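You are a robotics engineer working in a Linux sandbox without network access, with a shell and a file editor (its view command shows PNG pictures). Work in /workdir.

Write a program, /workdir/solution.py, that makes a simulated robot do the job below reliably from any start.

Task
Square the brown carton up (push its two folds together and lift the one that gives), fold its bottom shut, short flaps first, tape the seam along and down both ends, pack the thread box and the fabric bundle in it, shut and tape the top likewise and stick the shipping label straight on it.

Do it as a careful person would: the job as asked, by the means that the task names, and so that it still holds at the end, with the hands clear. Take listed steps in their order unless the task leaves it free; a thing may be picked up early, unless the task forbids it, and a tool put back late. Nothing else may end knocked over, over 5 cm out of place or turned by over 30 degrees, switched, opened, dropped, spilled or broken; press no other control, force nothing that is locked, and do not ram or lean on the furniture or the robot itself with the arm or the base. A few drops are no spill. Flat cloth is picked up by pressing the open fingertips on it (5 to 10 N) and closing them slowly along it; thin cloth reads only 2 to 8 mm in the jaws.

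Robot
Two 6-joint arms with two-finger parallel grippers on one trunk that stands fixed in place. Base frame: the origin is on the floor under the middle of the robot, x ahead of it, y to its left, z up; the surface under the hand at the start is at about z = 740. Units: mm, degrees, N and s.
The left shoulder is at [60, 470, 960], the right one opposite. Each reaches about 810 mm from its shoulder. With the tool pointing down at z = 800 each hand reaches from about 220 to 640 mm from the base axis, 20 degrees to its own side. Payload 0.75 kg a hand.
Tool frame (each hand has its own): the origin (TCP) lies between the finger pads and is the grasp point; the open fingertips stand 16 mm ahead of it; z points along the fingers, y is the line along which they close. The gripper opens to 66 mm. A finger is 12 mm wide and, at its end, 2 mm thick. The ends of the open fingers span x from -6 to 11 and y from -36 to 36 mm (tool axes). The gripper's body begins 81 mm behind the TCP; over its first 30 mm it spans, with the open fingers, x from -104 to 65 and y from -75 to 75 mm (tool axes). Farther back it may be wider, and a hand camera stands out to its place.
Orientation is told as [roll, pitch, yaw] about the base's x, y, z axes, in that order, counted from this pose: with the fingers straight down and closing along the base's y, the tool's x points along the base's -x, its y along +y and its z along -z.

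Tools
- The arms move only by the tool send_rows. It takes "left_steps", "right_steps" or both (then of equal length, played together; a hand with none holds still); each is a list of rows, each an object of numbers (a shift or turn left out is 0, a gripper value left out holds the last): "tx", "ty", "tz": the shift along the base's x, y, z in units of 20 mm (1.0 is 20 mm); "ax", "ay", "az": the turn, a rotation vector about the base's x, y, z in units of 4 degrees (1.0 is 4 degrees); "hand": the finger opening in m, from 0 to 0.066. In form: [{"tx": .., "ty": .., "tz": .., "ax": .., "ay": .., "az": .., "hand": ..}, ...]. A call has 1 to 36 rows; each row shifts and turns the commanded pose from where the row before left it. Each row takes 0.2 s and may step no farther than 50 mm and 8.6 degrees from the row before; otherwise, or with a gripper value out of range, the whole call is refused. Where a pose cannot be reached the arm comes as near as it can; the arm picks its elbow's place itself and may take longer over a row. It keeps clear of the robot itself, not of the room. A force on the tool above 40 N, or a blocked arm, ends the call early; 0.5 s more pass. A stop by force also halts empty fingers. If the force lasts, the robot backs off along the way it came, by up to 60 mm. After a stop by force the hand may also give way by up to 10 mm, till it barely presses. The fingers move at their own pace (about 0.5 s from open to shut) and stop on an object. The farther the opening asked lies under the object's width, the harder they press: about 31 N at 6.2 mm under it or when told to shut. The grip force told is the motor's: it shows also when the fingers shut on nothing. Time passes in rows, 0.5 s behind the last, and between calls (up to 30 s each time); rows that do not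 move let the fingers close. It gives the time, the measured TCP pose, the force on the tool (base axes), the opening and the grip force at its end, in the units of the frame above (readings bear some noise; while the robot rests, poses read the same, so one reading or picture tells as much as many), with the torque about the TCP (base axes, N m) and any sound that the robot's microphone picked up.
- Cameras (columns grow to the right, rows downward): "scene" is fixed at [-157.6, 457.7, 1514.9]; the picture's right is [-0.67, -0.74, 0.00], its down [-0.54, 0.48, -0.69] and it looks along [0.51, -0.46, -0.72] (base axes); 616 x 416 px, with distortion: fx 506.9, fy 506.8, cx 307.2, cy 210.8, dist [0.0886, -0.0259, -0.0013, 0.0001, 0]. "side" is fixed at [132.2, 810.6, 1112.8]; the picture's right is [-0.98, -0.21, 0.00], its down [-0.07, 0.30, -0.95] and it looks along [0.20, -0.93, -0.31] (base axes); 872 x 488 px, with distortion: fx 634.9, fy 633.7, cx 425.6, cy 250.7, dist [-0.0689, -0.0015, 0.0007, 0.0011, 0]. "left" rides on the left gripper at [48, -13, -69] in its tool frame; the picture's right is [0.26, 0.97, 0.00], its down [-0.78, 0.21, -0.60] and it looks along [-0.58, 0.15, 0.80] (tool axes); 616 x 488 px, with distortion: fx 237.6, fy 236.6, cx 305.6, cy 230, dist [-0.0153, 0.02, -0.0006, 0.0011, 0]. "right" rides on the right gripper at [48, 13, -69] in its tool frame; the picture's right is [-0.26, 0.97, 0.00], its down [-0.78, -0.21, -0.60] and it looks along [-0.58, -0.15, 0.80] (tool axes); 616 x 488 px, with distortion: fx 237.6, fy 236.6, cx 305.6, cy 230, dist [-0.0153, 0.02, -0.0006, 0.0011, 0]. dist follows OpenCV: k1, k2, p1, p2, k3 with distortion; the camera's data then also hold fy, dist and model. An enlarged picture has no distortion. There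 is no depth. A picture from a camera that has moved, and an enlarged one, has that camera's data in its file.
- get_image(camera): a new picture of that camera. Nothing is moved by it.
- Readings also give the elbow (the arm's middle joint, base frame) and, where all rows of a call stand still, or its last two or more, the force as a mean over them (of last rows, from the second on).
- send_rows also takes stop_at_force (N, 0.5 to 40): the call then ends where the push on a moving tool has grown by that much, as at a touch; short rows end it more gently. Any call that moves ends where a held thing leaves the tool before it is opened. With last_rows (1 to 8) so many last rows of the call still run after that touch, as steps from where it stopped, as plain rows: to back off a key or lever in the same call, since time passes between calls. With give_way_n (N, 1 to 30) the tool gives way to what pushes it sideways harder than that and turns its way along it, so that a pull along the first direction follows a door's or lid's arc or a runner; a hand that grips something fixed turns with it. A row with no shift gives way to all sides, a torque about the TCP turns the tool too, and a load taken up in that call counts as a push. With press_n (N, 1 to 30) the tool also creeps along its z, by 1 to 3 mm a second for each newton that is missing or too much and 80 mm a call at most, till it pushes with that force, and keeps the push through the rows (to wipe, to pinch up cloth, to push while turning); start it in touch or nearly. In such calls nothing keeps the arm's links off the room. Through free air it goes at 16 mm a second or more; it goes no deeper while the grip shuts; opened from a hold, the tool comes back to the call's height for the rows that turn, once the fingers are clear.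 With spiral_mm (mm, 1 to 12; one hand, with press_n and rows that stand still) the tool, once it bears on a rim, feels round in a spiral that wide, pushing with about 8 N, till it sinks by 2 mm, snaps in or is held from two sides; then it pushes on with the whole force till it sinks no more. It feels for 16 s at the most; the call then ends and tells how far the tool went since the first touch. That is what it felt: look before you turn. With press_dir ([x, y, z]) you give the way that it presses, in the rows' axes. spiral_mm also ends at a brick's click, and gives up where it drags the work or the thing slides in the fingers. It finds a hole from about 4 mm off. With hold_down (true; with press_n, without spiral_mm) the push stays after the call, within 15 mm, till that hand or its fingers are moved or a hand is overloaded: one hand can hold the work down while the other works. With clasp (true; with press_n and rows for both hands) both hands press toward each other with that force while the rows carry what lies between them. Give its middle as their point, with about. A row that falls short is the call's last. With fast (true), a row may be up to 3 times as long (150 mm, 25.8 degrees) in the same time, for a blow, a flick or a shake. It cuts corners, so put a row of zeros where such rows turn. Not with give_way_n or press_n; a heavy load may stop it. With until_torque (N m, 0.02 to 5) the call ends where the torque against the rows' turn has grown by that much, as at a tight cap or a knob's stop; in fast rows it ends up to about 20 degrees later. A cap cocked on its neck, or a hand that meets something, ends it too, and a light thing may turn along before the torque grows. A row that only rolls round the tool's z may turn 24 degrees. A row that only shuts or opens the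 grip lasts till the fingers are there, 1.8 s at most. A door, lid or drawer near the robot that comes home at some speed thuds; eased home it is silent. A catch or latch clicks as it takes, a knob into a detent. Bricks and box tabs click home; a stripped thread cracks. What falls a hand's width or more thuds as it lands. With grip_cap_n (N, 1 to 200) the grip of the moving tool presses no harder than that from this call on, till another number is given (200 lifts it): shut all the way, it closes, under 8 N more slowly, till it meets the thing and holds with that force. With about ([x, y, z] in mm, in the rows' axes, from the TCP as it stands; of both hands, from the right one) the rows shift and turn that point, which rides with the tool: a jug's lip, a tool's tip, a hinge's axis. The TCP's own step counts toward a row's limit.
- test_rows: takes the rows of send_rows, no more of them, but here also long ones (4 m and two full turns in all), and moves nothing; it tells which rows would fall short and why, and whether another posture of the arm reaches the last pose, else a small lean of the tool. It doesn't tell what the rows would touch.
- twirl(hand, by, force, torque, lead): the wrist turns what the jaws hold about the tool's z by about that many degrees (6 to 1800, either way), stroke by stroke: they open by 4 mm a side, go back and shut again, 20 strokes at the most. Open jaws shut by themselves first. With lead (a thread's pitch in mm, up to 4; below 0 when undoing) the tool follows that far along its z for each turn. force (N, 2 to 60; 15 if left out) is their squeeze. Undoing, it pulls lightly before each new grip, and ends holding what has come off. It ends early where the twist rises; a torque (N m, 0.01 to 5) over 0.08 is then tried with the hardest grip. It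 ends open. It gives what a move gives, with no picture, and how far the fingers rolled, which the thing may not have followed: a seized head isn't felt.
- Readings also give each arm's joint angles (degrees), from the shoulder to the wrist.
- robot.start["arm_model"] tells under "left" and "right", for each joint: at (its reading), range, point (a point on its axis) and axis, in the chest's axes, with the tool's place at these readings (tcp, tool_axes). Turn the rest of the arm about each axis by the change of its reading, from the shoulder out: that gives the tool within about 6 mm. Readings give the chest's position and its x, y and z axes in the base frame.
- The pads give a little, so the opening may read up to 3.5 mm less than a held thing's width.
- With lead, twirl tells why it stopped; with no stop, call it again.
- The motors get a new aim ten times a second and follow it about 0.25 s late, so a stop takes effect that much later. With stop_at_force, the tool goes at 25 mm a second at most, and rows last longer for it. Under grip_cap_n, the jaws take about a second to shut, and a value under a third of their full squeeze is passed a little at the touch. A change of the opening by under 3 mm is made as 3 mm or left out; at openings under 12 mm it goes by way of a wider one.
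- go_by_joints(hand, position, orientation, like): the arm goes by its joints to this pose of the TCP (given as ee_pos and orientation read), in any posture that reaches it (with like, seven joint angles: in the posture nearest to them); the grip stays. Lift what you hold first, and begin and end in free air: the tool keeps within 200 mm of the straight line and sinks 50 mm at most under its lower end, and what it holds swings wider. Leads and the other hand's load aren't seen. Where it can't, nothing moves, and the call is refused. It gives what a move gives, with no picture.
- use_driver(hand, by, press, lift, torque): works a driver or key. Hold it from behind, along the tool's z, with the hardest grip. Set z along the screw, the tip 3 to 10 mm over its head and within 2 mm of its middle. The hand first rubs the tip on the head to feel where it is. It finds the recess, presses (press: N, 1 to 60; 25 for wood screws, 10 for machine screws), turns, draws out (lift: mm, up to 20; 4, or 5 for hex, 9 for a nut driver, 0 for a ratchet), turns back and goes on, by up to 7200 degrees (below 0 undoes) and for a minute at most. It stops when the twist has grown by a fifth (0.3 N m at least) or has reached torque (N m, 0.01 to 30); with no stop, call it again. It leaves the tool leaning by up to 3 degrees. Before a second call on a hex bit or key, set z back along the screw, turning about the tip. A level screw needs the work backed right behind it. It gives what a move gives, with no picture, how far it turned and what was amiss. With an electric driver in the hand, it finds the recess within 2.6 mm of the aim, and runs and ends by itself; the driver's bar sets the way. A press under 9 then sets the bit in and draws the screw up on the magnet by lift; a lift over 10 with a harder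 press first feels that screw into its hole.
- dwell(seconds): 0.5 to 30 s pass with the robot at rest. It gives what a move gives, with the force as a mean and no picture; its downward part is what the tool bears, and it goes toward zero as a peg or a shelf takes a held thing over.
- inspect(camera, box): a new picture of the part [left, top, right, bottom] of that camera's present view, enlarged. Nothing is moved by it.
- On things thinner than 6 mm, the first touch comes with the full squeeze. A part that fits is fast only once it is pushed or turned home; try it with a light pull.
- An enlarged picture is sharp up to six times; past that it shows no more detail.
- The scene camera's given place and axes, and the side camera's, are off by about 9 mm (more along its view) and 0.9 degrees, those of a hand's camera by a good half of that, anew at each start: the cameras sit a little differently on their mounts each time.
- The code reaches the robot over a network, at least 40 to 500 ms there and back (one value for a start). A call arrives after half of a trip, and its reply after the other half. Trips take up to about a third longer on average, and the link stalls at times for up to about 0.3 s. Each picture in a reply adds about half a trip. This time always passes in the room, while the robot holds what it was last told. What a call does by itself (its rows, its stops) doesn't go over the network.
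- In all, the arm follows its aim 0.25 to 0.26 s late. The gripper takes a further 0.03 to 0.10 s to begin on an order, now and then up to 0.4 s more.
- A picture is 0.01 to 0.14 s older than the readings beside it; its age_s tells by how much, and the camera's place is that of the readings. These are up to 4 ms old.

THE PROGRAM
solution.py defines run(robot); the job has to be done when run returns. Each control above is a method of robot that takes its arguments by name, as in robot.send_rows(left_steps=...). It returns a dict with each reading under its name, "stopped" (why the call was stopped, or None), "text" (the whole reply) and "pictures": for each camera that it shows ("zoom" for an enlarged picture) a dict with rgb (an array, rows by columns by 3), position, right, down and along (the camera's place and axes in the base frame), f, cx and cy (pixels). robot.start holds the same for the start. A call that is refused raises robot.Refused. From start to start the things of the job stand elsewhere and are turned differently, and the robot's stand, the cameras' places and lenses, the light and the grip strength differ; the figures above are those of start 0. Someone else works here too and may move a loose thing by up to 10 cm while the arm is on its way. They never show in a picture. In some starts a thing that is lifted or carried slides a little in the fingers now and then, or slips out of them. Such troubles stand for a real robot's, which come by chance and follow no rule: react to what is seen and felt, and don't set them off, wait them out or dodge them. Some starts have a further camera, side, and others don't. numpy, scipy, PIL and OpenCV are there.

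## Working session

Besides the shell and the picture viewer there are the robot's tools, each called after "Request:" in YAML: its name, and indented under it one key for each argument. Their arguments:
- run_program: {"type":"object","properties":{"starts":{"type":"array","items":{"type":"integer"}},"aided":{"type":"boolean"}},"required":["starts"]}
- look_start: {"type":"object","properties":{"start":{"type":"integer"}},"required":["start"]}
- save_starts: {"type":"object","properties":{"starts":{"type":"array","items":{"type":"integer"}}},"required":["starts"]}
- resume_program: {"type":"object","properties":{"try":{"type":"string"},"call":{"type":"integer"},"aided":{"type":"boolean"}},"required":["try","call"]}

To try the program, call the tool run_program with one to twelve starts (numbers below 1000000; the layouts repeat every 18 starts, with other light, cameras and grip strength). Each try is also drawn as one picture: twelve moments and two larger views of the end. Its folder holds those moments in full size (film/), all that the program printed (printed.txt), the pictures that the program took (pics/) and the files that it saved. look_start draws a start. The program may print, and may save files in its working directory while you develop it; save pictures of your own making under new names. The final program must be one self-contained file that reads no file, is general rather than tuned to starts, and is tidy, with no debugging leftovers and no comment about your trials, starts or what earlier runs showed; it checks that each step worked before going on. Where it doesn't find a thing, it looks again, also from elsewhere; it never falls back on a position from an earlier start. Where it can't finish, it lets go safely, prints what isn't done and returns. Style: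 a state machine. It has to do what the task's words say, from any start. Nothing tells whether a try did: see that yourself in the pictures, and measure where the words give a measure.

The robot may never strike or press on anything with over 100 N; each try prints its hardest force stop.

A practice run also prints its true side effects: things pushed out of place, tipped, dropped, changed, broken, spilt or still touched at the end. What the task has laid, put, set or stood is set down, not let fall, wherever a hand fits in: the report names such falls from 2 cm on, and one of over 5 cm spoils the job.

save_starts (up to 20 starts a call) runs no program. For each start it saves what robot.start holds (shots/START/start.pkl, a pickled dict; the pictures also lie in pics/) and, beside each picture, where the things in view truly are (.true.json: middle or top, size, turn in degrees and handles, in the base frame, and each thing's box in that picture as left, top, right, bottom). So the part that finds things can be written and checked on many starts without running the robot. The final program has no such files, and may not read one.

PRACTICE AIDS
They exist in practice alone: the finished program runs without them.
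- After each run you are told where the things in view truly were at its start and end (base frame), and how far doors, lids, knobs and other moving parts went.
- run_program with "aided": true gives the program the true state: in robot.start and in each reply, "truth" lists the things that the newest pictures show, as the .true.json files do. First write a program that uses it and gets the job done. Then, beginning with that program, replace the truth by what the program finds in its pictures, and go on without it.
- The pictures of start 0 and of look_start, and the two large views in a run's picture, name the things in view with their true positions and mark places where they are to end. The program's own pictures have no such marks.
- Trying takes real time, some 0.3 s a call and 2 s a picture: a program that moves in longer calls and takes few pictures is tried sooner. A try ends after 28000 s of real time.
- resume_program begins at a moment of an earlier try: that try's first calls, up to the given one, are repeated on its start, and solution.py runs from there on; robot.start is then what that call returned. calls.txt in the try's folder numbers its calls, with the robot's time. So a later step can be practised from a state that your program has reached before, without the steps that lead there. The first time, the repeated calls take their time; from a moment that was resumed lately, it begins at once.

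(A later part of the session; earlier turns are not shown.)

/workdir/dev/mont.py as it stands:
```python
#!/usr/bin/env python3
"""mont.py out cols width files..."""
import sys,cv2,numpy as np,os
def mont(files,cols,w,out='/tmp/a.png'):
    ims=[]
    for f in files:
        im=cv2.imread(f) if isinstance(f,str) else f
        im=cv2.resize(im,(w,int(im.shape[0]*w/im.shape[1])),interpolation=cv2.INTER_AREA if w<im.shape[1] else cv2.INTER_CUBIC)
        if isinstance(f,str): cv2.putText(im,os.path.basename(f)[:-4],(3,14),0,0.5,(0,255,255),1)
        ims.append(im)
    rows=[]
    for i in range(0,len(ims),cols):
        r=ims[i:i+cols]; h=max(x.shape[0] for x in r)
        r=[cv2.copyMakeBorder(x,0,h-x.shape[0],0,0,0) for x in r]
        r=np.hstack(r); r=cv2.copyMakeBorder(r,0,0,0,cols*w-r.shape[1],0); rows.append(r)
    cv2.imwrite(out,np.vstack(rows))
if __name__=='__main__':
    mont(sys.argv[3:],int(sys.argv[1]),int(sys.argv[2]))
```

```bash
cd /workdir; cat src/e_eyes.py
```

```text
# ---------------------------------------------------------------- looking

MIDDLE = vec(410, -15, 830)  # of the space in front of the robot
CARTON_VANTAGES = ((138, 55, 430), (160, 62, 430), (110, 50, 410), (150, 42, 420))  # azimuth, elevation, distance
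SIDE_VANTAGES = (((410, 330), 175, 470), ((580, 340), 170, 430), ((330, 300), 150, 400),
                 ((500, 200), 140, 420), ((520, 450), 195, 420))


def search(shapes, views, middle, reach):
    """The best fit of any of the shapes within reach of a place on the table."""
    fits = []
    for shape in shapes:
        yaws = np.arange(0, shape.period, 10.0) - 130
        for usual in shape.usual:
            faces, count = shape.faces(np.r_[0, 0, 0, usual]), shape.period // 180 + 1 if usual else 8
            places = candidates(faces, views, shape.colour, middle[:2] - reach, middle[:2] + reach, yaws, count)
            fits += [Fit(shape, np.r_[place, usual], views) for place in places]
    return max((fit.refined() for fit in sorted(fits, key=lambda fit: -fit.merit)[:3]), key=lambda fit: fit.merit)


def shows_tape(fit, index, spots):
    """Which spots of a standing carton are redder, for their brightness, than the board beside them in a fit's view."""
    across = vec(-10, 0, 10, -56, -46, 46, 56)[:, None, None] * EY
    view, seen_from = fit.views[index], fit.cameras[index].inv() @ fit.shape.pose(fit.values)
    tint = sample(view.shades, view.project(seen_from(spots + across))) @ (1 / 3, 0, 1)
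    return np.median(tint[:3], axis=0) - np.median(tint[3:], axis=0) > 0.06


class Eyes:
    """Finds things with the hands' cameras, and learns the arms' errors from each find."""

    def __init__(self, robot, arms):
        self.robot, self.arms, self.calibration = robot, arms, Calibration()
        self.seen = {}  # the newest fit of each thing

    def view(self, hand):
        picture = self.robot.get_image(camera=hand)["pictures"][hand]
        opening, seats = self.arms.opening[hand], self.calibration.seats[hand]
        if opening > WIDE - 2 and len(seats) < 5:
            view = View(picture, hand, opening, self.arms.joints[hand], self.calibration)
            fingers = Held(lambda _: finger_faces(opening), "black", np.zeros(0))
            fits = [Fit(fingers, np.zeros(0), [view.seen_from(mount_of(hand).shifted(shift), (6, 0.01))])
                    for shift in np.vstack([np.zeros(3), 7 * np.eye(3), -7 * np.eye(3)])]
            best = max(fits, key=lambda fit: fit.merit)
            if best.found > 0.6:
                seats.append(best.cameras[0].p)
        return View(picture, hand, opening, self.arms.joints[hand], self.calibration)

    def views_from(self, hands, target, azimuth, elevation, distance):
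        self.arms.travel({h: vantage(target, SIDE[h] * azimuth, elevation, distance) for h in hands},
                         dict.fromkeys(hands, WIDE))
        return [self.view(h) for h in hands]

    def pose(self, name):
        return self.seen[name].shape.pose(self.seen[name].values)

    def accept(self, name, fit):
        """Keeps a fit and what it has shown of the arms."""
        errors = slice(len(fit.values), len(fit.values) + 18)
        self.calibration.learn(fit.change[errors], fit.covariance[errors, errors])
        for hand in HANDS:
            self.arms.correct(hand, self.calibration.of(hand)[:6])
        self.seen[name] = fit
        if name == "carton":
            place = flat_pose(*fit.values[:3])
            corners = place.inv()(fit.shape.faces(fit.values)).reshape(-1, 3)
            middle = (corners.min(axis=0) + corners.max(axis=0)) * (0.5, 0.5, 0)
            self.arms.obstacle = place @ Pose(middle), corners.max(axis=0) - middle + 2
        return self.pose(name)

    def carton(self, stances, possible, hands):
        """Finds the carton in one of the stances, or else in any possible one, and tells in which."""
        place = self.pose("carton").p if "carton" in self.seen else MIDDLE
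        self.arms.obstacle = flat_pose(*place[:2], 0), vec(190, 215, max(TALLEST[stance] for stance in stances))
        for attempt, angles in enumerate(CARTON_VANTAGES):
            views = self.views_from(hands, MIDDLE, *angles)
            known = "carton" in self.seen and not attempt
            fit = search([STANCES[s] for s in (stances if attempt < 2 else possible)], views, place, 140 if known else 230)
            if fit.found > 0.72 - 0.04 * attempt and fit.in_sight() > 0.5:
                self.accept("carton", fit)
                return next(stance for stance, shape in STANCES.items() if shape is fit.shape)
        raise Trouble("the carton is not to be seen")

    def thing(self, name, hand, closely=True):
        """Finds a thing on a hand's side of the table."""
        shape = THINGS[name]
        places = [(vec(x, SIDE[hand] * y, shape.height), azimuth, distance) for (x, y), azimuth, distance in SIDE_VANTAGES]
        if name in self.seen:
            places.insert(0, (self.pose(name).p, None, 330))
        for _ in range(8):
            if not places:
                break
            target, azimuth, distance = places.pop(0)
            near = azimuth is None
            if near:
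                azimuth = 180 + SIDE[hand] * heading(target - shoulder(hand))
                target = target - rz(SIDE[hand] * (azimuth - 180)) @ (30, 0, 0)
            if ease(hand, vantage(target, SIDE[hand] * azimuth, 60, distance)) > 0:
                fit = search([shape], self.views_from([hand], target, azimuth, 60, distance), target, 150 if near else 300)
                if fit.found > 0.62 and fit.in_sight() > 0.7:
                    pose = self.accept(name, fit)
                    if near or not closely or np.linalg.norm(pose.p - target) < 60:
                        return pose
                    places.insert(0, (pose.p, None, 330))
                    closely = False
        raise Trouble("the %s is not to be seen" % name)

    def label_fallen(self):
        """Looks at the label from two sides. Tells whether it has come off its feeder and leans on that."""
        target = self.pose("label").p * (1, 1, 0) + (-30, 0, TABLE + 50)
        views = [self.views_from(["left"], target, azimuth, 50, 300)[0] for azimuth in (145, 205)]
        fit = search([THINGS["label"], FALLEN_LABEL], views, target, 150)
        if fit.shape is FALLEN_LABEL and fit.found > 0.55:
            self.accept("label", fit)
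            return True
        return False

    def again(self, name, hands):
        """Looks at a thing from where the hands are. Gives its pose, or None if it is not seen near where it was."""
        last, views = self.seen[name], [self.view(h) for h in hands]
        fit = max((Fit(last.shape, last.values, views, reaches, trust=2.5)
                   for reaches in ((12, 8, 5, 4, 3), (34, 24, 16, 10, 6, 4, 3))),
                  key=lambda fit: fit.merit)
        return self.accept(name, fit) if fit.found > 0.55 else None

    def shows_inside(self, name):
        """Whether a thing's colour is seen through the mouth of the carton as it was last found."""
        fit, pixels = self.seen["carton"], 0
        mouth = self.pose("carton")(box_faces((*-HALF, 0), (*HALF, 0))[4:])
        for view, camera in zip(fit.views, fit.cameras):
            pixels += np.sum(view.paint(camera.inv()(mouth)) * (view.colours[THINGS[name].colour] > 0.6))
        return pixels > 60

    def seam_taped(self):
        """Which share of the seam shows tape on the carton as it was last found."""
        fit, seam = self.seen["carton"], [(x, 0, CARD) for x in range(-95, 96, 10)]
        return np.any([shows_tape(fit, index, seam) for index in range(len(fit.views))], axis=0).mean()

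    def ends_taped(self):
        """Whether tape runs down both ends. The left camera has seen the near one; the right goes to see the far."""
        near, box = self.seen["carton"], self.pose("carton")
        target = box((HALF[0] - 20, 0, -30))
        azimuth = next((a for a in (50, 60, 70) if ease("right", vantage(target, box.yaw - a, 40, 260)) > 15), 80)
        far = Fit(near.shape, near.values, self.views_from(["right"], target, azimuth - box.yaw, 40, 260))
        return all(shows_tape(fit, 0, [(end * (HALF[0] + CARD), 0, -depth) for depth in (16, 22, 28)]).mean() > 0.5
                   for fit, end in ((near, -1), (far, 1)))

    def stuck_label(self):
        """The label's pose on the carton as it was last found, or None if it is not seen on it."""
        fit, box = self.seen["carton"], self.pose("carton")
        views = [view.seen_from(camera) for view, camera in zip(fit.views, fit.cameras)]
        label = max((Fit(STUCK_LABEL, np.r_[box((x, y, 0))[:2], box.yaw], views) for x in (-25, 0, 25) for y in (0, 30)),
                    key=lambda fit: fit.merit)
        pose = STUCK_LABEL.pose(label.values)
        return pose if label.found > 0.6 and (np.abs(box.inv()(pose.p))[:2] < HALF).all() else None

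    def gun_hold(self):
        """The right tool's pose in the frame of the tape gun that it holds."""
        view = self.view("right")
        view = view.seen_from(view.mount)
        held = Held(lambda v: gun_hold(v[0], (v[1], -18, v[2])).inv()(gun_faces()), "red", vec(2.5, 10, 2.5))
        best = max((Fit(held, vec(GUN_PITCH, along, 0), [view]) for along in (-66, -54)), key=lambda fit: fit.merit)
        if best.found < 0.5:
            raise Trouble("the tape gun does not sit in the hand as it should")
        return gun_hold(best.values[0], (best.values[1], -18, best.values[2]))

    def gun_error(self, box, gun):
        """By how much, in the shut carton's axes, the left camera sees the gun's roller off its supposed place."""
        view, faces = self.view("left"), box(carton_faces(90, [90] * 4))
        shut = Held(lambda _: faces, "brown", np.zeros(0))
        carton = max((Fit(shut, np.zeros(0), [view.seen_from(view.camera, (12, 3))], reaches)
                      for reaches in ((22, 16, 12, 8, 5, 4, 3), (45, 34, 24, 16, 10, 6, 4, 3))), key=lambda fit: fit.merit)
        if carton.found < 0.45:
            return None
        view, warmth = view.seen_from(carton.cameras[0], (0.1, 0.05)), view.shades[..., 1]
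        board = np.median(warmth[view.paint(view.camera.inv()(faces)) * view.colours["brown"] > 0.6])
        view.colours, view.hidden = {"orange": ramp(warmth - board, 0.15, 0.4)}, {"orange": view.hidden["white"]}
        web = Held(lambda v: gun.turned(box.R @ v[3:], gun(ROLLER)).shifted(box.R @ v[:3])(web_faces()),
                   "orange", vec(12, 15, 6, 3, 1, 3))
        roller = max((Fit(web, vec(x, y, 0, 0, 0, 0), [view], (24, 16, 10, 6, 4, 3)) for x in (-8, 8) for y in (-15, 0, 15)),
                     key=lambda fit: fit.merit)
        return roller.values[:3] if roller.found > 0.55 else None
```

```bash
cd /workdir; cat runs/100_start255/printed.txt; ls runs/100_start255/pics | grep png | tr '\n' ' ' | tail -c 1200; echo; cat dev/legs.py; cat src/i_pack.py
```

```text
pack: the fabric bundle is no longer where it was
pack: the fabric bundle is not to be seen
pack: the fabric bundle is not to be seen
pack: the fabric bundle is not to be seen
pack: the fabric bundle is not to be seen
pack: tried too often
Not done: the fabric bundle is not packed; the top is not shut and taped; the label is not stuck on
left.png 061_right.png 086_left.png 087_right.png 091_left.png 092_right.png 104_left.png 105_right.png 109_left.png 110_right.png 123_left.png 124_right.png 127_left.png 128_right.png 139_left.png 140_right.png 143_right.png 144_left.png 168_right.png 171_right.png 175_right.png 181_right.png 186_right.png 190_left.png 194_left.png 212_left.png 214_left.png 226_right.png 250_left.png 251_right.png 254_right.png 257_left.png 258_right.png 266_left.png 267_right.png 269_left.png 270_right.png 279_left.png 280_right.png 282_left.png 283_right.png 297_left.png 298_right.png 300_left.png 302_left.png 310_right.png 318_left.png 319_right.png 322_right.png 324_right.png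 327_right.png 331_right.png 336_left.png 337_right.png 341_right.png 344_right.png 346_right.png 348_right.png 350_right.png 352_right.png 356_left.png 357_right.png 361_right.png 364_right.png 367_right.png 369_right.png 371_right.png 373_right.png 377_left.png 378_right.png 380_right.png 383_right.png 385_right.png 387_right.png 389_right.png 391_right.png 395_left.png 396_right.png 398_right.png 400_right.png 402_right.png 405_right.png 407_right.png 409_right.png 413_left.png 414_right.png 416_right.png 419_right.png 
"""legs.py globs: both end walls of the finished carton, rectified (ticks every 10 mm from the top and the bottom)"""
import sys,glob,os,json
sys.path.insert(0,'/workdir/dev'); from xl import loadpic
exec(open('/workdir/good_097.py').read())
from multiprocessing import Pool
def wall(f,hand,end):
    p=loadpic(f); read=Pose(p['position'],axes(p['along'],x=vec(*p['right'])))@mount_of(hand).inv()
    v=View(p,hand,66,inverse(hand,read),Calibration()); S=copy(STANCES['top']); S.usual=[(90,90,90,90,90)]; S.ranges={}
    fit=search([S],[v],vec(425,-42,800),90); B=fit.cameras[0].inv()@S.pose(fit.values)
    ys,zs=np.meshgrid(np.arange(-50,50,0.5),np.arange(8,-110,-0.5)); P=np.dstack([0*ys+end*108.5,ys*end,zs])
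    rgb=cv2.undistort(p['rgb'],np.array([[p['f'],0,p['cx']],[0,p['fy'],p['cy']],[0,0,1]]),p['dist'],None,np.array([[p['f'],0,p['cx']],[0,p['f'],p['cy']],[0,0,1]]))
    im=sample(rgb.astype(np.float32),v.project(B(P))); im=im*(150/np.median(im[30:200,:,0])); g=im.mean(2,keepdims=True)
    im=np.clip(g+1.5*(im-g),0,255).astype(np.uint8)
    for k in range(0,101,10): r=int((8-3.5+k)*2); cv2.line(im,(0,r),(22 if k%50==0 else 10,r),(255,255,255),1)
    cv2.putText(im,f.split('/')[-3][9:]+(' far' if end>0 else ' near'),(60,14),0,0.5,(0,255,255),1); return im
def one(d):
    fs=sorted(glob.glob(d+'/pics/*.png'),key=lambda f:int(os.path.basename(f).split('_')[0]))
    J=lambda f: json.load(open(f[:-4]+'.json'))
    far=[f for f in fs if f.endswith('_right.png') and J(f)['along'][1]>0.6 and J(f)['position'][0]>480 and J(f)['position'][1]>-380 and 920<J(f)['position'][2]<1030]
    return np.hstack([wall([f for f in fs if f.endswith('_left.png')][-1],'left',-1),wall(far[-1],'right',1)])
D=sorted(sum((glob.glob('/workdir/runs/'+g) for g in sys.argv[1:]),[]))
ims=Pool(4).map(one,D); ims+=[0*ims[0]]*(-len(ims)%4)
cv2.imwrite('/tmp/a.png',np.vstack([np.hstack(ims[i:i+4]) for i in range(0,len(ims),4)])[:,:,::-1])
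# ---------------------------------------------------------------- turning over and packing

def facing_away(thing, hand):
    """The frame of a thing that looks the same from both ends, with its x away from a hand's shoulder."""
    return thing @ Pose(R=rz(180 * (thing.R[:, 0] @ (thing.p - shoulder(hand)) < 0)))


def tipping(start, goal, reach, stand):
    """The way of a carton's middle while it is tipped by 90 degrees, near side up, just over the table.

    It reaches so far ahead of its middle, and stands so far under it.
    """
    way = []
    for angle in np.arange(0, 91, 7.5):
        pose = start.toward(goal, angle / 90) @ Pose(R=ry(angle))
        pose.p[2] = TABLE + reach * sin(angle) + stand * cos(angle) + 15
        way.append(pose)
    return way + [way[-1].shifted(-17 * EZ)]


def side_flap_holds(span, height, pitch, splay):
    """Both hands' holds, from the lying carton's middle, on the two upright flaps at its near end."""
    return {h: Pose((-106, SIDE[h] * (span + CARD / 2), height), axes((cos(pitch), 0, -sin(pitch)), x=-EZ))
            .turned(-SIDE[h] * splay * EZ, vec(-HEIGHT / 2, SIDE[h] * span, 0)) for h in HANDS}


def stand_up(job, holds, reach, stand, goal):
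    """Stands the lying carton up on its far end."""
    arms = job.arms

    def middle():
        return flat_pose(*job.box.p[:2], job.box.yaw, TABLE + stand)

    def astride(hand, back=0.0):
        return middle() @ holds[hand].shifted(-SIDE[hand] * 9 * EY) @ Pose(-back * EZ)

    job.approach("carton", lambda: {h: astride(h, 55) for h in HANDS})
    lying = middle()
    job.must(arms.move({h: [astride(h), lying @ holds[h]] for h in HANDS}, step=10), "met something at the flaps")
    arms.grip(dict.fromkeys(HANDS, 0), rows=5)
    job.note("pinched")
    job.must(min(arms.opening.values()) > 1, "missed a flap")
    way = tipping(lying, goal, reach, stand)
    job.must(arms.move({h: [pose @ holds[h] for pose in way] for h in HANDS}, step=14, spin=4),
             "could not stand the carton up")
    job.note("stood")
    arms.grip(dict.fromkeys(HANDS, 50))
    arms.shift({h: 50 * EZ + goal.R @ (-15, 10 * SIDE[h], 0) for h in HANDS})


def turn_over(job):
    """Clasps the carton between the open hands and lays it on its far end."""
    arms = job.arms

    def middle():
        return job.box.shifted(-HEIGHT / 2 * EZ)

    def slanted(hand, slant):
        side = SIDE[hand]
        return tool((-42, side * (HALF[1] + CARD), 4),
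                    axes((sin(slant), -side * cos(slant), 0), x=-vec(cos(slant), side * sin(slant), 0)))

    first = {h: easiest(h, [middle()], [slanted(h, s) for s in slants])
             for h, slants in (("left", (28, 20, 36)), ("right", (10, 3, -4, 18)))}
    last = {"left": slanted("left", 28), "right": slanted("right", 20)}

    def clasp(hand, share, gap=0.0, push=0.0):
        pose = way[round(share * (len(way) - 1))] if share else middle()
        outward = SIDE[hand] * pose.R[:, 1]
        return (pose @ first[hand].toward(last[hand], share)).shifted(gap * outward).pushing(-push * outward)

    job.approach("carton", lambda: {h: clasp(h, 0, 35) for h in HANDS}, dict.fromkeys(HANDS, 56))
    job.stances = ("bottom", "tipped")
    way = [pose.shifted(3 * EZ) for pose in tipping(middle(), flat_pose(450, -30, -3), HALF[0] + CARD, HEIGHT / 2 + FLAP)]
    way[-1] = way[-2].shifted(-20 * EZ)
    job.must(arms.move({h: [clasp(h, 0), clasp(h, 0, push=9)] for h in HANDS}, step=8), "could not clasp the carton")
    job.note("clasped")
    job.must(arms.move({h: [clasp(h, s, push=9) for s in np.linspace(0.01, 1, len(way))] for h in HANDS}, step=12, spin=4),
             "could not tip the carton")
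    job.note("tipped")
    arms.move({h: [clasp(h, 1), clasp(h, 1, 35)] for h in HANDS}, step=10)
    return look_at_carton


def stand_on_bottom(job):
    """Takes the tipped carton by its long flaps and stands it on its taped bottom."""
    job.stances = ("tipped", "top")
    stand_up(job, side_flap_holds(HALF[1], 12, 20, 17), HEIGHT / 2 + CARD, HALF[0] + CARD, flat_pose(402, -30, -4))
    return look_at_carton


GOODS = {"thread box": ("left", vec(125, 52, 44)), "fabric bundle": ("right", vec(130, 54, 38))}


def still_to_pack(job):
    """The goods that are not in the carton: what was taken there counts once it has been seen in it."""
    job.packed |= {name for name in job.taken if job.eyes.shows_inside(name)}
    return [name for name in GOODS if name not in job.packed]


def goods_hold(name, lean=12.0, back=0.0):
    """The tool in the frame of one of the goods: across it, with the wrist leaning toward its near end."""
    return tool((-back, 0, GOODS[name][1][2] - 21), leaning(-EX, lean, -EX))


def goods_grip(job, name, hold, height=0.0):
    return (facing_away(job.eyes.pose(name), GOODS[name][0]) @ hold).shifted(height * EZ)


def grasp_goods(job, name, hold):
    hand = GOODS[name][0]
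    job.approach(name, lambda: {hand: goods_grip(job, name, hold, 70)})
    job.must(job.arms.move({hand: goods_grip(job, name, hold)}, step=8), "met something at the " + name)
    job.arms.grip({hand: 0}, rows=5)
    job.note("gripped")
    job.must(job.arms.opening[hand] > 35, "missed the " + name)


def draw_nearer(job):
    """Drags the next of the goods, which lies too far off to be lifted upright, toward the shoulder."""
    arms, name = job.arms, still_to_pack(job)[0]
    hand = GOODS[name][0]
    grasp_goods(job, name, goods_hold(name, 28, 30))
    job.must(arms.shift({hand: 80 * unit((shoulder(hand) - arms.aim[hand].p) * (1, 1, 0)) + 4 * EZ}, step=8),
             "could not drag the " + name)
    arms.grip({hand: WIDE})
    arms.shift({hand: 80 * EZ})
    return pack


def pack(job):
    """Lays the next of the goods into the carton, lengthwise against the wall across from the hand."""
    arms, name = job.arms, still_to_pack(job)[0]
    (hand, size), hold = GOODS[name], goods_hold(name)
    side = SIDE[hand]

    def inside(across, height, tilt):
        """The thing's underside so far across, and its lower edge so high over the floor."""
        lift = CARD - HEIGHT + height + size[1] / 2 * sin(tilt)
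        return job.box @ Pose((-3, -side * across, lift), rx(-side * tilt)) @ hold

    if np.linalg.norm((job.eyes.thing(name, hand).p - shoulder(hand))[:2]) > 615:
        return draw_nearer
    grasp_goods(job, name, hold)
    job.taken[name] = goods_grip(job, name, hold)
    arms.carry(hand, 1.0)
    job.must(arms.shift({hand: 80 * EZ}, step=14), "could not lift the " + name)
    job.find_carton([other for other in HANDS if other != hand])
    arms.travel({hand: inside(0, 195, 10)}, margin=55)
    job.note("carried")
    job.must(arms.opening[hand] > 35, "lost the " + name)
    job.must(arms.move({hand: [inside(5, 95, 12), inside(42, 55, 20)]}, step=12), "could not get into the carton")
    job.must(arms.move({hand: inside(44, 8, 20)}, step=8), "could not lay the " + name + " down")
    job.note("in")
    arms.carry(hand, 0)
    arms.grip({hand: size[1] + 10})
    job.note("let go")
    arms.move({hand: [inside(32, 50, 20), inside(5, 110, 12), inside(0, 170, 10)]}, step=12)
    return look_at_carton


def put_back(job):
    """Sets goods that a hand still has down where they were taken."""
    arms = job.arms
    for name, grip in job.taken.items():
        hand, size = GOODS[name]
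        if name not in job.packed and 35 < arms.opening[hand] < size[1] + 4:
            arms.shift({hand: max(TABLE + 210 - arms.at[hand].p[2], 20) * EZ}, step=14)
            arms.travel({hand: grip.shifted(70 * EZ)}, margin=55)
            arms.move({hand: grip.shifted(2 * EZ)}, step=8)
    return start_over
```

```bash
cd /workdir; cat src/d_view.py; cat src/c_things.py
```

```text
# ---------------------------------------------------------------- fitting faces to pictures

BLUR = 0.7  # pixels by which a thing's colour ends short of its outline


def ramp(values, low, high):
    return np.clip((values - low) / (high - low), 0, 1)


def sample(image, points):
    """The image's values at an array of rows by columns of points."""
    points = points.astype(np.float32)
    return cv2.remap(image, points[..., 0], points[..., 1], cv2.INTER_LINEAR, borderMode=cv2.BORDER_REPLICATE)


def mount_of(hand):
    """Where a hand's camera is meant to sit, in the tool's frame."""
    side = SIDE[hand]
    return Pose((47.8, -13.4 * side, -68.5), axes((-0.577, 0.155 * side, 0.802), x=vec(0.259 * side, 0.966, 0)))


class Calibration:
    """What the pictures have told of each arm's errors, in degrees: six of its joints and three of its camera."""

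    def __init__(self):
        blocks = []
        for hand in HANDS:
            q = inverse(hand, Pose((380, 150 * SIDE[hand], 850), DOWN))
            shifts = np.array([forward(hand, q + e[:6]).p - forward(hand, q).p for e in np.eye(9)]) / 5
            blocks.append(np.linalg.inv(np.diag(vec(1.3, 0.9, 0.8, 2.8, 1.5, 2.6, 0.4, 0.4, 0.4) ** -2) + shifts @ shifts.T))
        self.errors, self.prior = np.zeros(18), block_diag(*blocks)
        self.root = np.linalg.cholesky(self.prior)  # of the errors' covariance
        self.seats = {hand: [] for hand in HANDS}   # the camera's places as the fingertips have shown them

    def of(self, hand, change=0.0):
        return (self.errors + change).reshape(2, 9)[HANDS.index(hand)]

    def mount(self, hand, change=0.0):
        seat = np.median(self.seats[hand], axis=0) if self.seats[hand] else mount_of(hand).p
        return Pose(seat, mount_of(hand).R).turned(self.of(hand, change)[6:], vec(0, 0, TIP))

    def camera(self, hand, read, q):
        """The camera's pose for these readings, and how it sways with what is not known yet."""
        here, *others = [read @ skew(hand, q, self.of(hand, change)[:6]) @ self.mount(hand, change)
                         for change in np.vstack([np.zeros(18), 0.01 * self.root.T])]
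        return here, 100 * np.array([np.r_[off.p, turn_of(off.R)] for off in (here.inv() @ other for other in others)]).T

    def learn(self, change, covariance):
        self.errors = self.errors + self.root @ change
        self.root = np.linalg.cholesky(self.root @ covariance @ self.root.T + 0.003 * self.prior)


class View:
    """A hand camera's picture without its distortion, told apart by colours."""

    def __init__(self, picture, hand, opening, joints, calibration):
        self.f, self.centre = picture["f"], vec(picture["cx"], picture["cy"])
        lens = np.array([[self.f, 0, self.centre[0]], [0, self.f, self.centre[1]], [0, 0, 1]])
        given = lens * [[1, 1, 1], [1, picture.get("fy", self.f) / self.f, 1], [1, 1, 1]]
        rgb = cv2.undistort(np.array(picture["rgb"]), given, np.array(picture.get("dist", np.zeros(5)), float), None, lens)
        self.size = vec(rgb.shape[1], rgb.shape[0])
        read = Pose(picture["position"], axes(picture["along"], x=vec(*picture["right"]))) @ mount_of(hand).inv()
        self.camera, self.sway = calibration.camera(hand, read, joints)
        self.mount, self.play = calibration.mount(hand), np.repeat((2.0, 0.45), 3)
        red, green, blue = np.moveaxis(np.log(cv2.GaussianBlur(rgb.astype(np.float32), (0, 0), 0.7) + 8), 2, 0)
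        light, warmth, redness = (red + green + blue) / 3, red - blue, red - green
        grey = (np.abs(warmth) < 0.3) & (np.abs(redness) < 0.2) & (light > 4.4)
        if grey.mean() > 0.03:
            warmth, redness = warmth - np.median(warmth[grey]), redness - np.median(redness[grey])
        self.shades = np.dstack([light, warmth, redness])
        self.colours = {"brown": ramp(warmth, 0.28, 0.55) * ramp(redness, 0.85, 0.65), "red": ramp(redness, 0.55, 0.85),
                        "teal": ramp(redness, -0.2, -0.45), "white": ramp(light, 4.4, 5.3) * ramp(np.abs(warmth), 0.6, 0.4),
                        "black": ramp(light, 4.55, 4.15) * ramp(np.abs(warmth), 0.6, 0.35)}
        fingers = cv2.dilate(self.paint(self.mount.inv()(finger_faces(opening, 62))), np.ones((9, 9), np.uint8)) > 0
        robot = (fingers | (self.colours["black"] > 0.6)).astype(np.float32)
        self.hidden = {**dict.fromkeys(self.colours, robot), "white": fingers.astype(np.float32), "black": 0 * robot}
        self.rgb = rgb

    def seen_from(self, camera, play=(0.5, 0.3)):
        """The same picture with the camera's pose known but for this play, in mm and degrees."""
        view = copy(self)
        view.camera, view.sway, view.play = camera, 0 * self.sway, np.repeat(play, 3)
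        return view

    def project(self, points):
        """Where points of the camera's frame lie in the picture."""
        return self.centre + self.f * points[..., :2] / np.maximum(points[..., 2:], 4)

    def paint(self, faces):
        mask = np.zeros(self.size[::-1].astype(int), np.uint8)
        for face in self.project(faces):
            cv2.fillConvexPoly(mask, np.round(face * 16).astype(np.int32), 1, shift=4)
        return mask

    def depth(self, faces, points):
        """How far off the nearest of the faces is behind each of these points of the picture."""
        rays = np.column_stack([(points - self.centre) / self.f, np.ones(len(points))])
        normals = np.cross(faces[:, 1] - faces[:, 0], faces[:, 2] - faces[:, 1])
        offsets = np.sum(normals * faces[:, 0], axis=1)
        sides = np.cross(faces, np.roll(faces, -1, axis=1)) * np.sign(offsets)[:, None, None]
        slopes = normals @ rays.T
        inside = (sides @ rays.T >= 0).all(axis=1) & (slopes != 0)
        return np.where(inside, offsets[:, None] / np.where(inside, slopes, 1), np.inf).min(axis=0)

    def edges(self, faces):
        """Points on the visible edges: their shares of the corners, places, normals, and whether they are outline."""
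        corners = faces.reshape(-1, 3)
        index = np.arange(len(corners)).reshape(faces.shape[:2])
        a, b = index.ravel(), np.roll(index, -1, axis=1).ravel()
        length = np.linalg.norm(self.project(corners[a]) - self.project(corners[b]), axis=1)
        counts = np.ceil(np.minimum(length / 7, 60)).astype(int)
        a, b = np.repeat(a, counts), np.repeat(b, counts)
        share = np.concatenate([(np.arange(n) + 0.5) / max(n, 1) for n in counts])[:, None]
        spots = corners[a] + share * (corners[b] - corners[a])
        points = self.project(spots)
        normals = (self.project(spots + 1e-3 * (corners[b] - corners[a])) - points) @ [[0, -1], [1, 0]]
        normals /= np.linalg.norm(normals, axis=1, keepdims=True) + 1e-12
        probes = np.vstack([points, points + 2.5 * normals, points - 2.5 * normals])
        here, before, behind = self.depth(faces, probes).reshape(3, -1)
        before, behind = np.isfinite(before), np.isfinite(behind)
        in_picture = (np.abs(points - self.size / 2) < self.size / 2 - 9).all(axis=1)
        keep = in_picture & (spots[:, 2] > 25) & (here > spots[:, 2] - 3) & (before | behind)
        normals[before] *= -1
        return (a[keep], b[keep], share[keep]), points[keep], normals[keep], (before != behind)[keep]

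    def outline(self, faces):
        """Points on the faces' outline, in the camera's frame, and their normals in the picture."""
        (a, b, share), _, normals, outline = self.edges(faces)
        corners = faces.reshape(-1, 3)
        return (corners[a] + share * (corners[b] - corners[a]))[outline], normals[outline]

    def steps(self, colour, points, normals, outline, reach):
        """How much like an edge the picture is at each pixel along the normals; nan where that can't be seen."""
        spots = points[:, None] + (np.arange(-reach - 2, reach + 3) - BLUR * outline[:, None])[..., None] * normals[:, None]
        like, shades, hidden = (sample(image, spots) for image in (self.colours[colour], self.shades, self.hidden[colour]))

        def drop(v):
            return (v[:, :-4] + 1.5 * v[:, 1:-3] - 1.5 * v[:, 3:-1] - v[:, 4:]) / 2.5

        contrast = np.minimum(np.linalg.norm(drop(shades), axis=2), 0.7)
        steps = np.where(outline[:, None], np.minimum(drop(like) + 0.5 * contrast, 3 * drop(like)),
                         1.5 * (colour != "black") * contrast * np.maximum(like[:, :-4], like[:, 4:]))
        return np.where(hidden[:, :-4] + hidden[:, 2:-2] + hidden[:, 4:] > 0.3, np.nan, steps)

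    def match(self, faces, colour):
        """How well faces in the camera's frame match the picture: the evidence, and outline points found and sought."""
        _, points, normals, outline = self.edges(faces)
        if not len(points):
            return 0.0, 0, 0
        steps = self.steps(colour, points, normals, outline, 1).max(axis=1)
        seen = np.isfinite(steps)
        area = ((2 * self.colours[colour] - 1) * (1 - self.hidden[colour]))[self.paint(faces) > 0].sum()
        evidence = area / 80 + np.sum(np.minimum(steps[seen], 0.7) - 0.14)
        return evidence, np.sum(steps[seen & outline] > 0.25), np.sum(seen & outline)


class Fit:
    """A shape with its edges moved onto those in the views, and the cameras as they fit best.

    An edge is looked for within each of the reaches in turn. The more trust, the less the given values change.
    """

    def __init__(self, shape, values, views, reaches=(22, 16, 12, 8, 5, 4, 3), after=None, trust=1.0):
        self.shape, self.views, self.spreads = shape, views, shape.spreads / trust
        count, plays = len(values), block_diag(*(np.diag(view.play) for view in views))
        sways = [np.hstack([view.sway, play]) for view, play in zip(views, np.split(plays, len(views)))]
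        self.change = np.r_[np.zeros(count), after.change[count:] if after else np.zeros(sways[0].shape[1])]
        self.covariance = np.eye(len(self.change))
        for reach in (*reaches, None):
            self.values = values + self.change[:count] * self.spreads
            offs = [sway @ self.change[count:] for sway in sways]
            self.cameras = [view.camera @ Pose(off[:3], turn(off[3:])) for view, off in zip(views, offs)]
            if reach:
                self.improve(sways, reach)
        evidence, self.found, self.sought = self.judge(self.values)
        self.merit = evidence * self.found

    def improve(self, sways, reach):
        count = len(self.values)
        trials = np.array([self.shape.faces(self.values + step * self.spreads)
                           for step in 1e-3 * np.eye(count + 1, count, -1)])
        slopes, misses, weights = [np.zeros((0, len(self.change)))], [[]], [[]]
        for view, camera, sway in zip(self.views, self.cameras, sways):
            local = camera.inv()(trials)
            local = np.vstack([local, [Pose(e[:3], turn(e[3:])).inv()(local[0]) for e in 1e-3 * np.eye(6)]])
            (a, b, share), points, normals, outline = view.edges(local[0])
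            if not len(points):
                continue
            steps = np.nan_to_num(view.steps(self.shape.colour, points, normals, outline, reach + 1))
            inner = steps[:, 1:-1]
            peaks = np.where((inner >= steps[:, :-2]) & (inner >= steps[:, 2:]), inner, 0)
            best = np.argmax(np.minimum(peaks, 0.6) * (1 - 0.6 * np.abs(np.arange(-reach, reach + 1)) / reach), axis=1)
            rows = np.arange(len(best))
            before, peak, behind = (steps[rows, best + i] for i in range(3))
            corners = local.reshape(len(local), -1, 3)
            spots = view.project(corners[1:, a] + share * (corners[1:, b] - corners[1:, a]))
            moved = 1e3 * np.sum((spots - points) * normals, axis=2).T
            slopes.append(np.hstack([moved[:, :count], moved[:, count:] @ sway]))
            between_pixels = 0.5 * (before - behind) / np.minimum(before - 2 * peak + behind, -1e-3)
            misses.append(best - reach + np.clip(between_pixels, -0.5, 0.5))
            weights.append(ramp(peaks[rows, best], 0.1, 0.4) * np.where(outline, 0.12, 0.05 if reach < 10 else 0.01))
        slopes, misses, weights, step = np.vstack(slopes), np.concatenate(misses), np.concatenate(weights), 0 * self.change
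        for scale in (reach, reach / 2, reach / 3, reach / 4):
            weighted = slopes.T * weights / (1 + ((misses - slopes @ step) / scale) ** 2)
            self.covariance = np.linalg.inv(weighted @ slopes + np.eye(len(step)))
            step = self.covariance @ (weighted @ misses - self.change)
        self.change = self.change + step

    def judge(self, values):
        """The evidence for these values in all views, and which share is found of how many points of the outline."""
        faces = self.shape.faces(values)
        evidence, found, sought = np.sum([view.match(camera.inv()(faces), self.shape.colour)
                                          for view, camera in zip(self.views, self.cameras)], axis=0)
        return evidence, found / (sought + 5), sought

    def in_sight(self):
        """Which share of the corners is in the picture and clear of the fingers, in the best view."""
        corners = self.shape.faces(self.values)[:, :4].reshape(1, -1, 3)
        hidden = [sample(np.pad(view.hidden["white"], 1, constant_values=1), 1 + view.project(camera.inv()(corners)))
                  for view, camera in zip(self.views, self.cameras)]
        return 1 - min(map(np.mean, hidden))

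    def refined(self):
        """Tries each of the shape's hinges at all its angles, and fits again."""
        values = self.values
        for index, angles in self.shape.ranges.items():
            trials = [values] + [np.r_[values[:index], angle, values[index + 1:]] for angle in angles]
            values = max(trials, key=lambda trial: self.judge(trial)[0])
        return max(self, Fit(self.shape, values, self.views, (12, 8, 5, 4, 3), self), key=lambda fit: fit.merit)


def candidates(faces, views, colour, low, high, yaws, count):
    """The likeliest x, y and yaw, within a part of the table, of faces that are given at x, y and yaw 0."""
    middles = faces.mean(axis=1, keepdims=True)
    inner = (middles + 0.75 * (faces[:, ::faces.shape[1] // 4] - middles)).reshape(-1, 3)
    places = np.array([(x, y, 0) for x in np.arange(low[0], high[0], 10) for y in np.arange(low[1], high[1], 10)])
    scores = np.zeros((len(yaws), len(places)))
    for view in views:
        hidden = view.hidden[colour]
        like = np.pad(view.colours[colour] * (1 - hidden) + 0.35 * hidden, 1, constant_values=0.35)
        shifts = (places - places.mean(axis=0)) @ view.camera.R
        for score, yaw in zip(scores, yaws):
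            seen_from = view.camera.inv() @ Pose(places.mean(axis=0), rz(yaw))
            spots, normals = view.outline(seen_from(faces))
            some = slice(None, None, 1 + len(spots) // 40)
            spots, outward = spots[some], np.pad(normals[some], ((0, 0), (0, 1)))
            for sign, points in ((0.4, seen_from(inner)), (0.6, spots - 7 * outward), (-1, spots + 9 * outward)):
                if len(points):
                    score += sign * sample(like, 1 + view.project(shifts[:, None] + points)).mean(axis=1)
    found = []
    for _ in range(count):
        k, i = np.unravel_index(scores.argmax(), scores.shape)
        found.append(vec(*places[i, :2], yaws[k]))
        scores[np.ix_(np.abs(wrap(yaws - yaws[k])) < 25, np.linalg.norm(places - places[i], axis=1) < 40)] = -9
    return found


def vantage(target, azimuth, elevation, distance):
    """The tool pose from which a hand's camera sees the target just over the fingertips."""
    back = rz(azimuth) @ (cos(elevation), 0, sin(elevation))
    R = axes(-back, x=rz(azimuth) @ (sin(elevation), 0, -cos(elevation))) @ ry(17)
    return Pose(target + distance * back - R @ (48, 0, -69), R)
# ---------------------------------------------------------------- the things of the job

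CARD = 3.5                      # thickness of the carton's board
HALF = vec(105, 75)             # half the inner length and width
HEIGHT = 101.0                  # of the walls
FLAP = 76.0
# A standing carton's frame has its origin level with the upper hinges, x along the seam and away from the robot.
# Each upper flap: its turn about z, the hinge's distance and height, half its length.
FLAPS = {"left": (0, 75, 0, 102), "right": (180, 75, 0, 102), "far": (-90, 105, -4, 72), "near": (90, 105, -4, 72)}


def flap(name, angle):
    """A flap's frame: x along its hinge, y out through it, z to its edge. It is upright at 0 and shut at 90."""
    spin, out, height, _ = FLAPS[name]
    return Pose(R=rz(spin)) @ Pose((0, out, height), rx(angle))


# The tape gun's frame has its origin in its middle, x along the handle to the nose and z up as it lies.
ROLLER = vec(141.5, -50.5, 0)
ROLLER_RADIUS = 12.0
HUB = vec(36, 9.5, 26)  # the top of the roll's red middle
GUN_PITCH = 54.5  # by which it tips in the hand as it is lifted
GUN_WEIGHT, GUN_BALANCE = 4.0, vec(20, 0, 0)
NOSE_DOWN = np.array([[0, 1.0, 0], [0, 0, -1], [-1, 0, 0]])  # its axes, upright over the seam, in the carton's frame

LABEL = vec(114, 76)  # its frame has its origin in its middle and x from the end that stands out of the feeder


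# What a camera is to find is given as flat, convex faces: an array of faces by corners by coordinates.

def box_faces(low, high):
    return block(low, high)[[[0, 1, 3, 2], [4, 6, 7, 5], [0, 4, 5, 1], [2, 3, 7, 6], [1, 5, 7, 3]]]


def carton_faces(wall, upper, lower=0.0):
    """The standing carton with its short walls at this angle to the long ones, and its flaps at these angles."""
    slant, faces = vec(cos(wall), sin(wall), 0), []
    for (spin, _, height, half), angle in zip(FLAPS.values(), upper):
        long, side = height == 0, cos(spin) - sin(spin)
        along, out = (EX, side * EY) if long else (slant, side * vec(sin(wall), -cos(wall), 0))
        middle = side * (HALF[1] * slant if long else HALF[0] * EX) - HEIGHT / 2 * EZ
        spans = [(middle + CARD / 2 * out + HEIGHT / 2 * EZ, -HEIGHT * EZ, half + 4.5)]
        for up, bend in ((EZ, angle), (-EZ, lower)):
            root = middle + (HEIGHT / 2 + height) * up + CARD / 2 * (cos(bend) * out + sin(bend) * up)
            spans.append((root, FLAP * (cos(bend) * up - sin(bend) * out), half))
        faces += [[root - width * along, root + width * along, root + span + width * along, root + span - width * along]
                  for root, span, width in spans]
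    return np.array(faces)


def lying_faces(wall):
    """The open carton on a long wall: its frame has its origin under that wall's middle and x along the bore."""
    wall = max(wall, 0)
    middle = Pose((-HEIGHT / 2, -HALF[1] * cos(wall), CARD + HALF[1] * sin(wall)), axes(-EX, x=-EY))
    return middle(carton_faces(wall, np.zeros(4)))


def tipped_faces(*flaps):
    """The carton on a short wall: its frame has its origin in its middle and x toward the taped bottom."""
    return Pose(-HEIGHT / 2 * EX, axes(-EX, x=EZ))(carton_faces(90, flaps, 90))


def gun_faces():
    """The gun's red parts: its handle and the hub of its roll."""
    handle = box_faces((-153, -27, -16), (-23, -7, 14))
    return np.vstack([handle[:, [0, 1, 2, 3] + [3] * 16], [HUB + [36 * rz(angle) @ EX for angle in range(0, 360, 18)]]])


def web_faces():
    """The tape where it comes to the gun's roller and runs round it."""
    path = [ROLLER[:2] + (ROLLER_RADIUS + 1) * vec(cos(a), sin(a)) for a in np.linspace(-145, 40, 8)]
    path.insert(0, path[0] + (-23, 33))
    return np.array([[(*a, -24), (*a, 24), (*b, 24), (*b, -24)] for a, b in zip(path, path[1:])])


def label_faces():
    return box_faces((*-LABEL / 2, 0), (*LABEL / 2, 0))[4:]


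def label_slope(tilt):
    """The frame of a label that stands on one end and leans by this angle, seen from the table under its middle."""
    return Pose(LABEL[0] / 2 * sin(tilt) * EZ, ry(-tilt))


def finger_faces(opening, back=36.0):
    """Both fingers, from their tips so far back, in the tool's frame."""
    tip = [(x, y, TIP) for x in (-3.3, 7.4) for y in (0, 2)]
    base = [(x, y, TIP - back) for x in (-3.3 - 0.16 * back, 7.4 + 0.25 * back) for y in (0, 2 + 0.35 * back)]
    finger = (np.array(base + tip) + (0, opening / 2, 0))[[[0, 1, 5, 4], [2, 3, 7, 6], [0, 2, 6, 4], [1, 3, 7, 5]]]
    return np.vstack([finger, finger * (1, -1, 1)])


class Shape:
    """A thing that stands on the table, told by values: its x, y and yaw, then the angles of its hinges.

    own(*angles) gives its faces in its own frame, which is at this height. The angles are mostly near one of the
    usual sets, by about their spreads; those with a range may be anywhere in it.
    """

    def __init__(self, own, height, colour, period=180, usual=((),), spreads=(), ranges=()):
        self.own, self.height, self.colour, self.period, self.usual = own, height, colour, period, usual
        self.spreads, self.ranges = vec(20, 20, 10, *spreads), dict(ranges)

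    def pose(self, values):
        return flat_pose(*values[:3], self.height)

    def faces(self, values):
        return self.pose(values)(self.own(*values[3:]))


def standing(height, lower):
    usual = [(90, 0, 0, 0, 0), (90, -22, -32, -5, -5), (90, -22, -32, 76, 76), (90, 53, 53, 80, 80), (90, 90, 90, 90, 90)]
    return Shape(lambda wall, *flaps: carton_faces(wall, flaps, lower), height, "brown", 180, usual, (3, 10, 10, 10, 10),
                 dict.fromkeys(range(4, 8), range(-42, 91, 6)))


STANCES = {
    "lying": Shape(lying_faces, TABLE, "brown", 180, [(0,), (22,), (55,), (88,)], [12], {3: range(0, 101, 10)}),
    "bottom": standing(TABLE + FLAP - 1 + HEIGHT, 0),
    "tipped": Shape(tipped_faces, TABLE + CARD + HALF[0], "brown", 360, [(0, 0, 0, 0)], [4] * 4),
    "top": standing(TABLE + CARD + HEIGHT, 90)}
TALLEST = {"lying": 160, "bottom": 256, "tipped": 220, "top": 184}
THINGS = {
    "thread box": Shape(lambda: box_faces((-62.5, -26, 0), (62.5, 26, 44)), TABLE, "teal"),
    "fabric bundle": Shape(lambda: np.vstack([box_faces((x, -27, 31), (x + 46, 27, 38)) for x in (-65, 19)]), TABLE, "red"),
    "tape gun": Shape(gun_faces, TABLE + 29, "red", 360),
    "label": Shape(label_faces, TABLE + 75, "white")}
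FALLEN_LABEL = Shape(lambda tilt: label_slope(tilt)(label_faces()), TABLE, "white", 360, [(25,), (43,)], [8])
STUCK_LABEL = Shape(label_faces, TABLE + 2 * CARD + HEIGHT, "white")
Held = namedtuple("Held", "faces colour spreads")  # a thing that rides with a hand: its faces in the tool's frame
```

```bash
cd /workdir; P=runs/100_start255/pics; python3 dev/mont.py 4 480 $P/322_right.png $P/324_right.png $P/327_right.png $P/331_right.png $P/337_right.png $P/341_right.png $P/344_right.png $P/346_right.png $P/348_right.png $P/350_right.png $P/352_right.png $P/357_right.png; sed -n 315,360p runs/100_start255/calls.txt | cut -c1-170
```

```text
315 590.0 s get_image
316 593.7 s send_rows
317 594.8 s send_rows
318 594.9 s get_image
319 597.6 s send_rows
320 598.7 s send_rows
321 598.9 s get_image
322 601.6 s send_rows
323 601.7 s get_image
324 604.2 s send_rows
325 604.4 s get_image
326 607.4 s send_rows
327 607.5 s get_image
328 609.5 s send_rows
329 610.4 s send_rows
330 613.0 s send_rows
331 613.2 s get_image
332 613.4 s get_image
333 619.5 s send_rows
334 619.7 s get_image
335 623.4 s send_rows
336 623.6 s get_image
337 626.3 s send_rows
338 626.4 s get_image
339 629.1 s send_rows
340 629.3 s get_image
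341 631.8 s send_rows
342 632.0 s get_image
343 634.9 s send_rows
344 635.0 s get_image
345 637.0 s send_rows
346 637.9 s send_rows
347 640.6 s send_rows
348 640.8 s get_image
349 641.0 s get_image
350 647.1 s send_rows
351 647.3 s get_image
352 650.8 s send_rows
353 651.0 s get_image
354 653.7 s send_rows
355 653.9 s get_image
356 656.6 s send_rows
357 656.8 s get_image
358 659.3 s send_rows
359 659.4 s get_image
360 662.4 s send_rows
```

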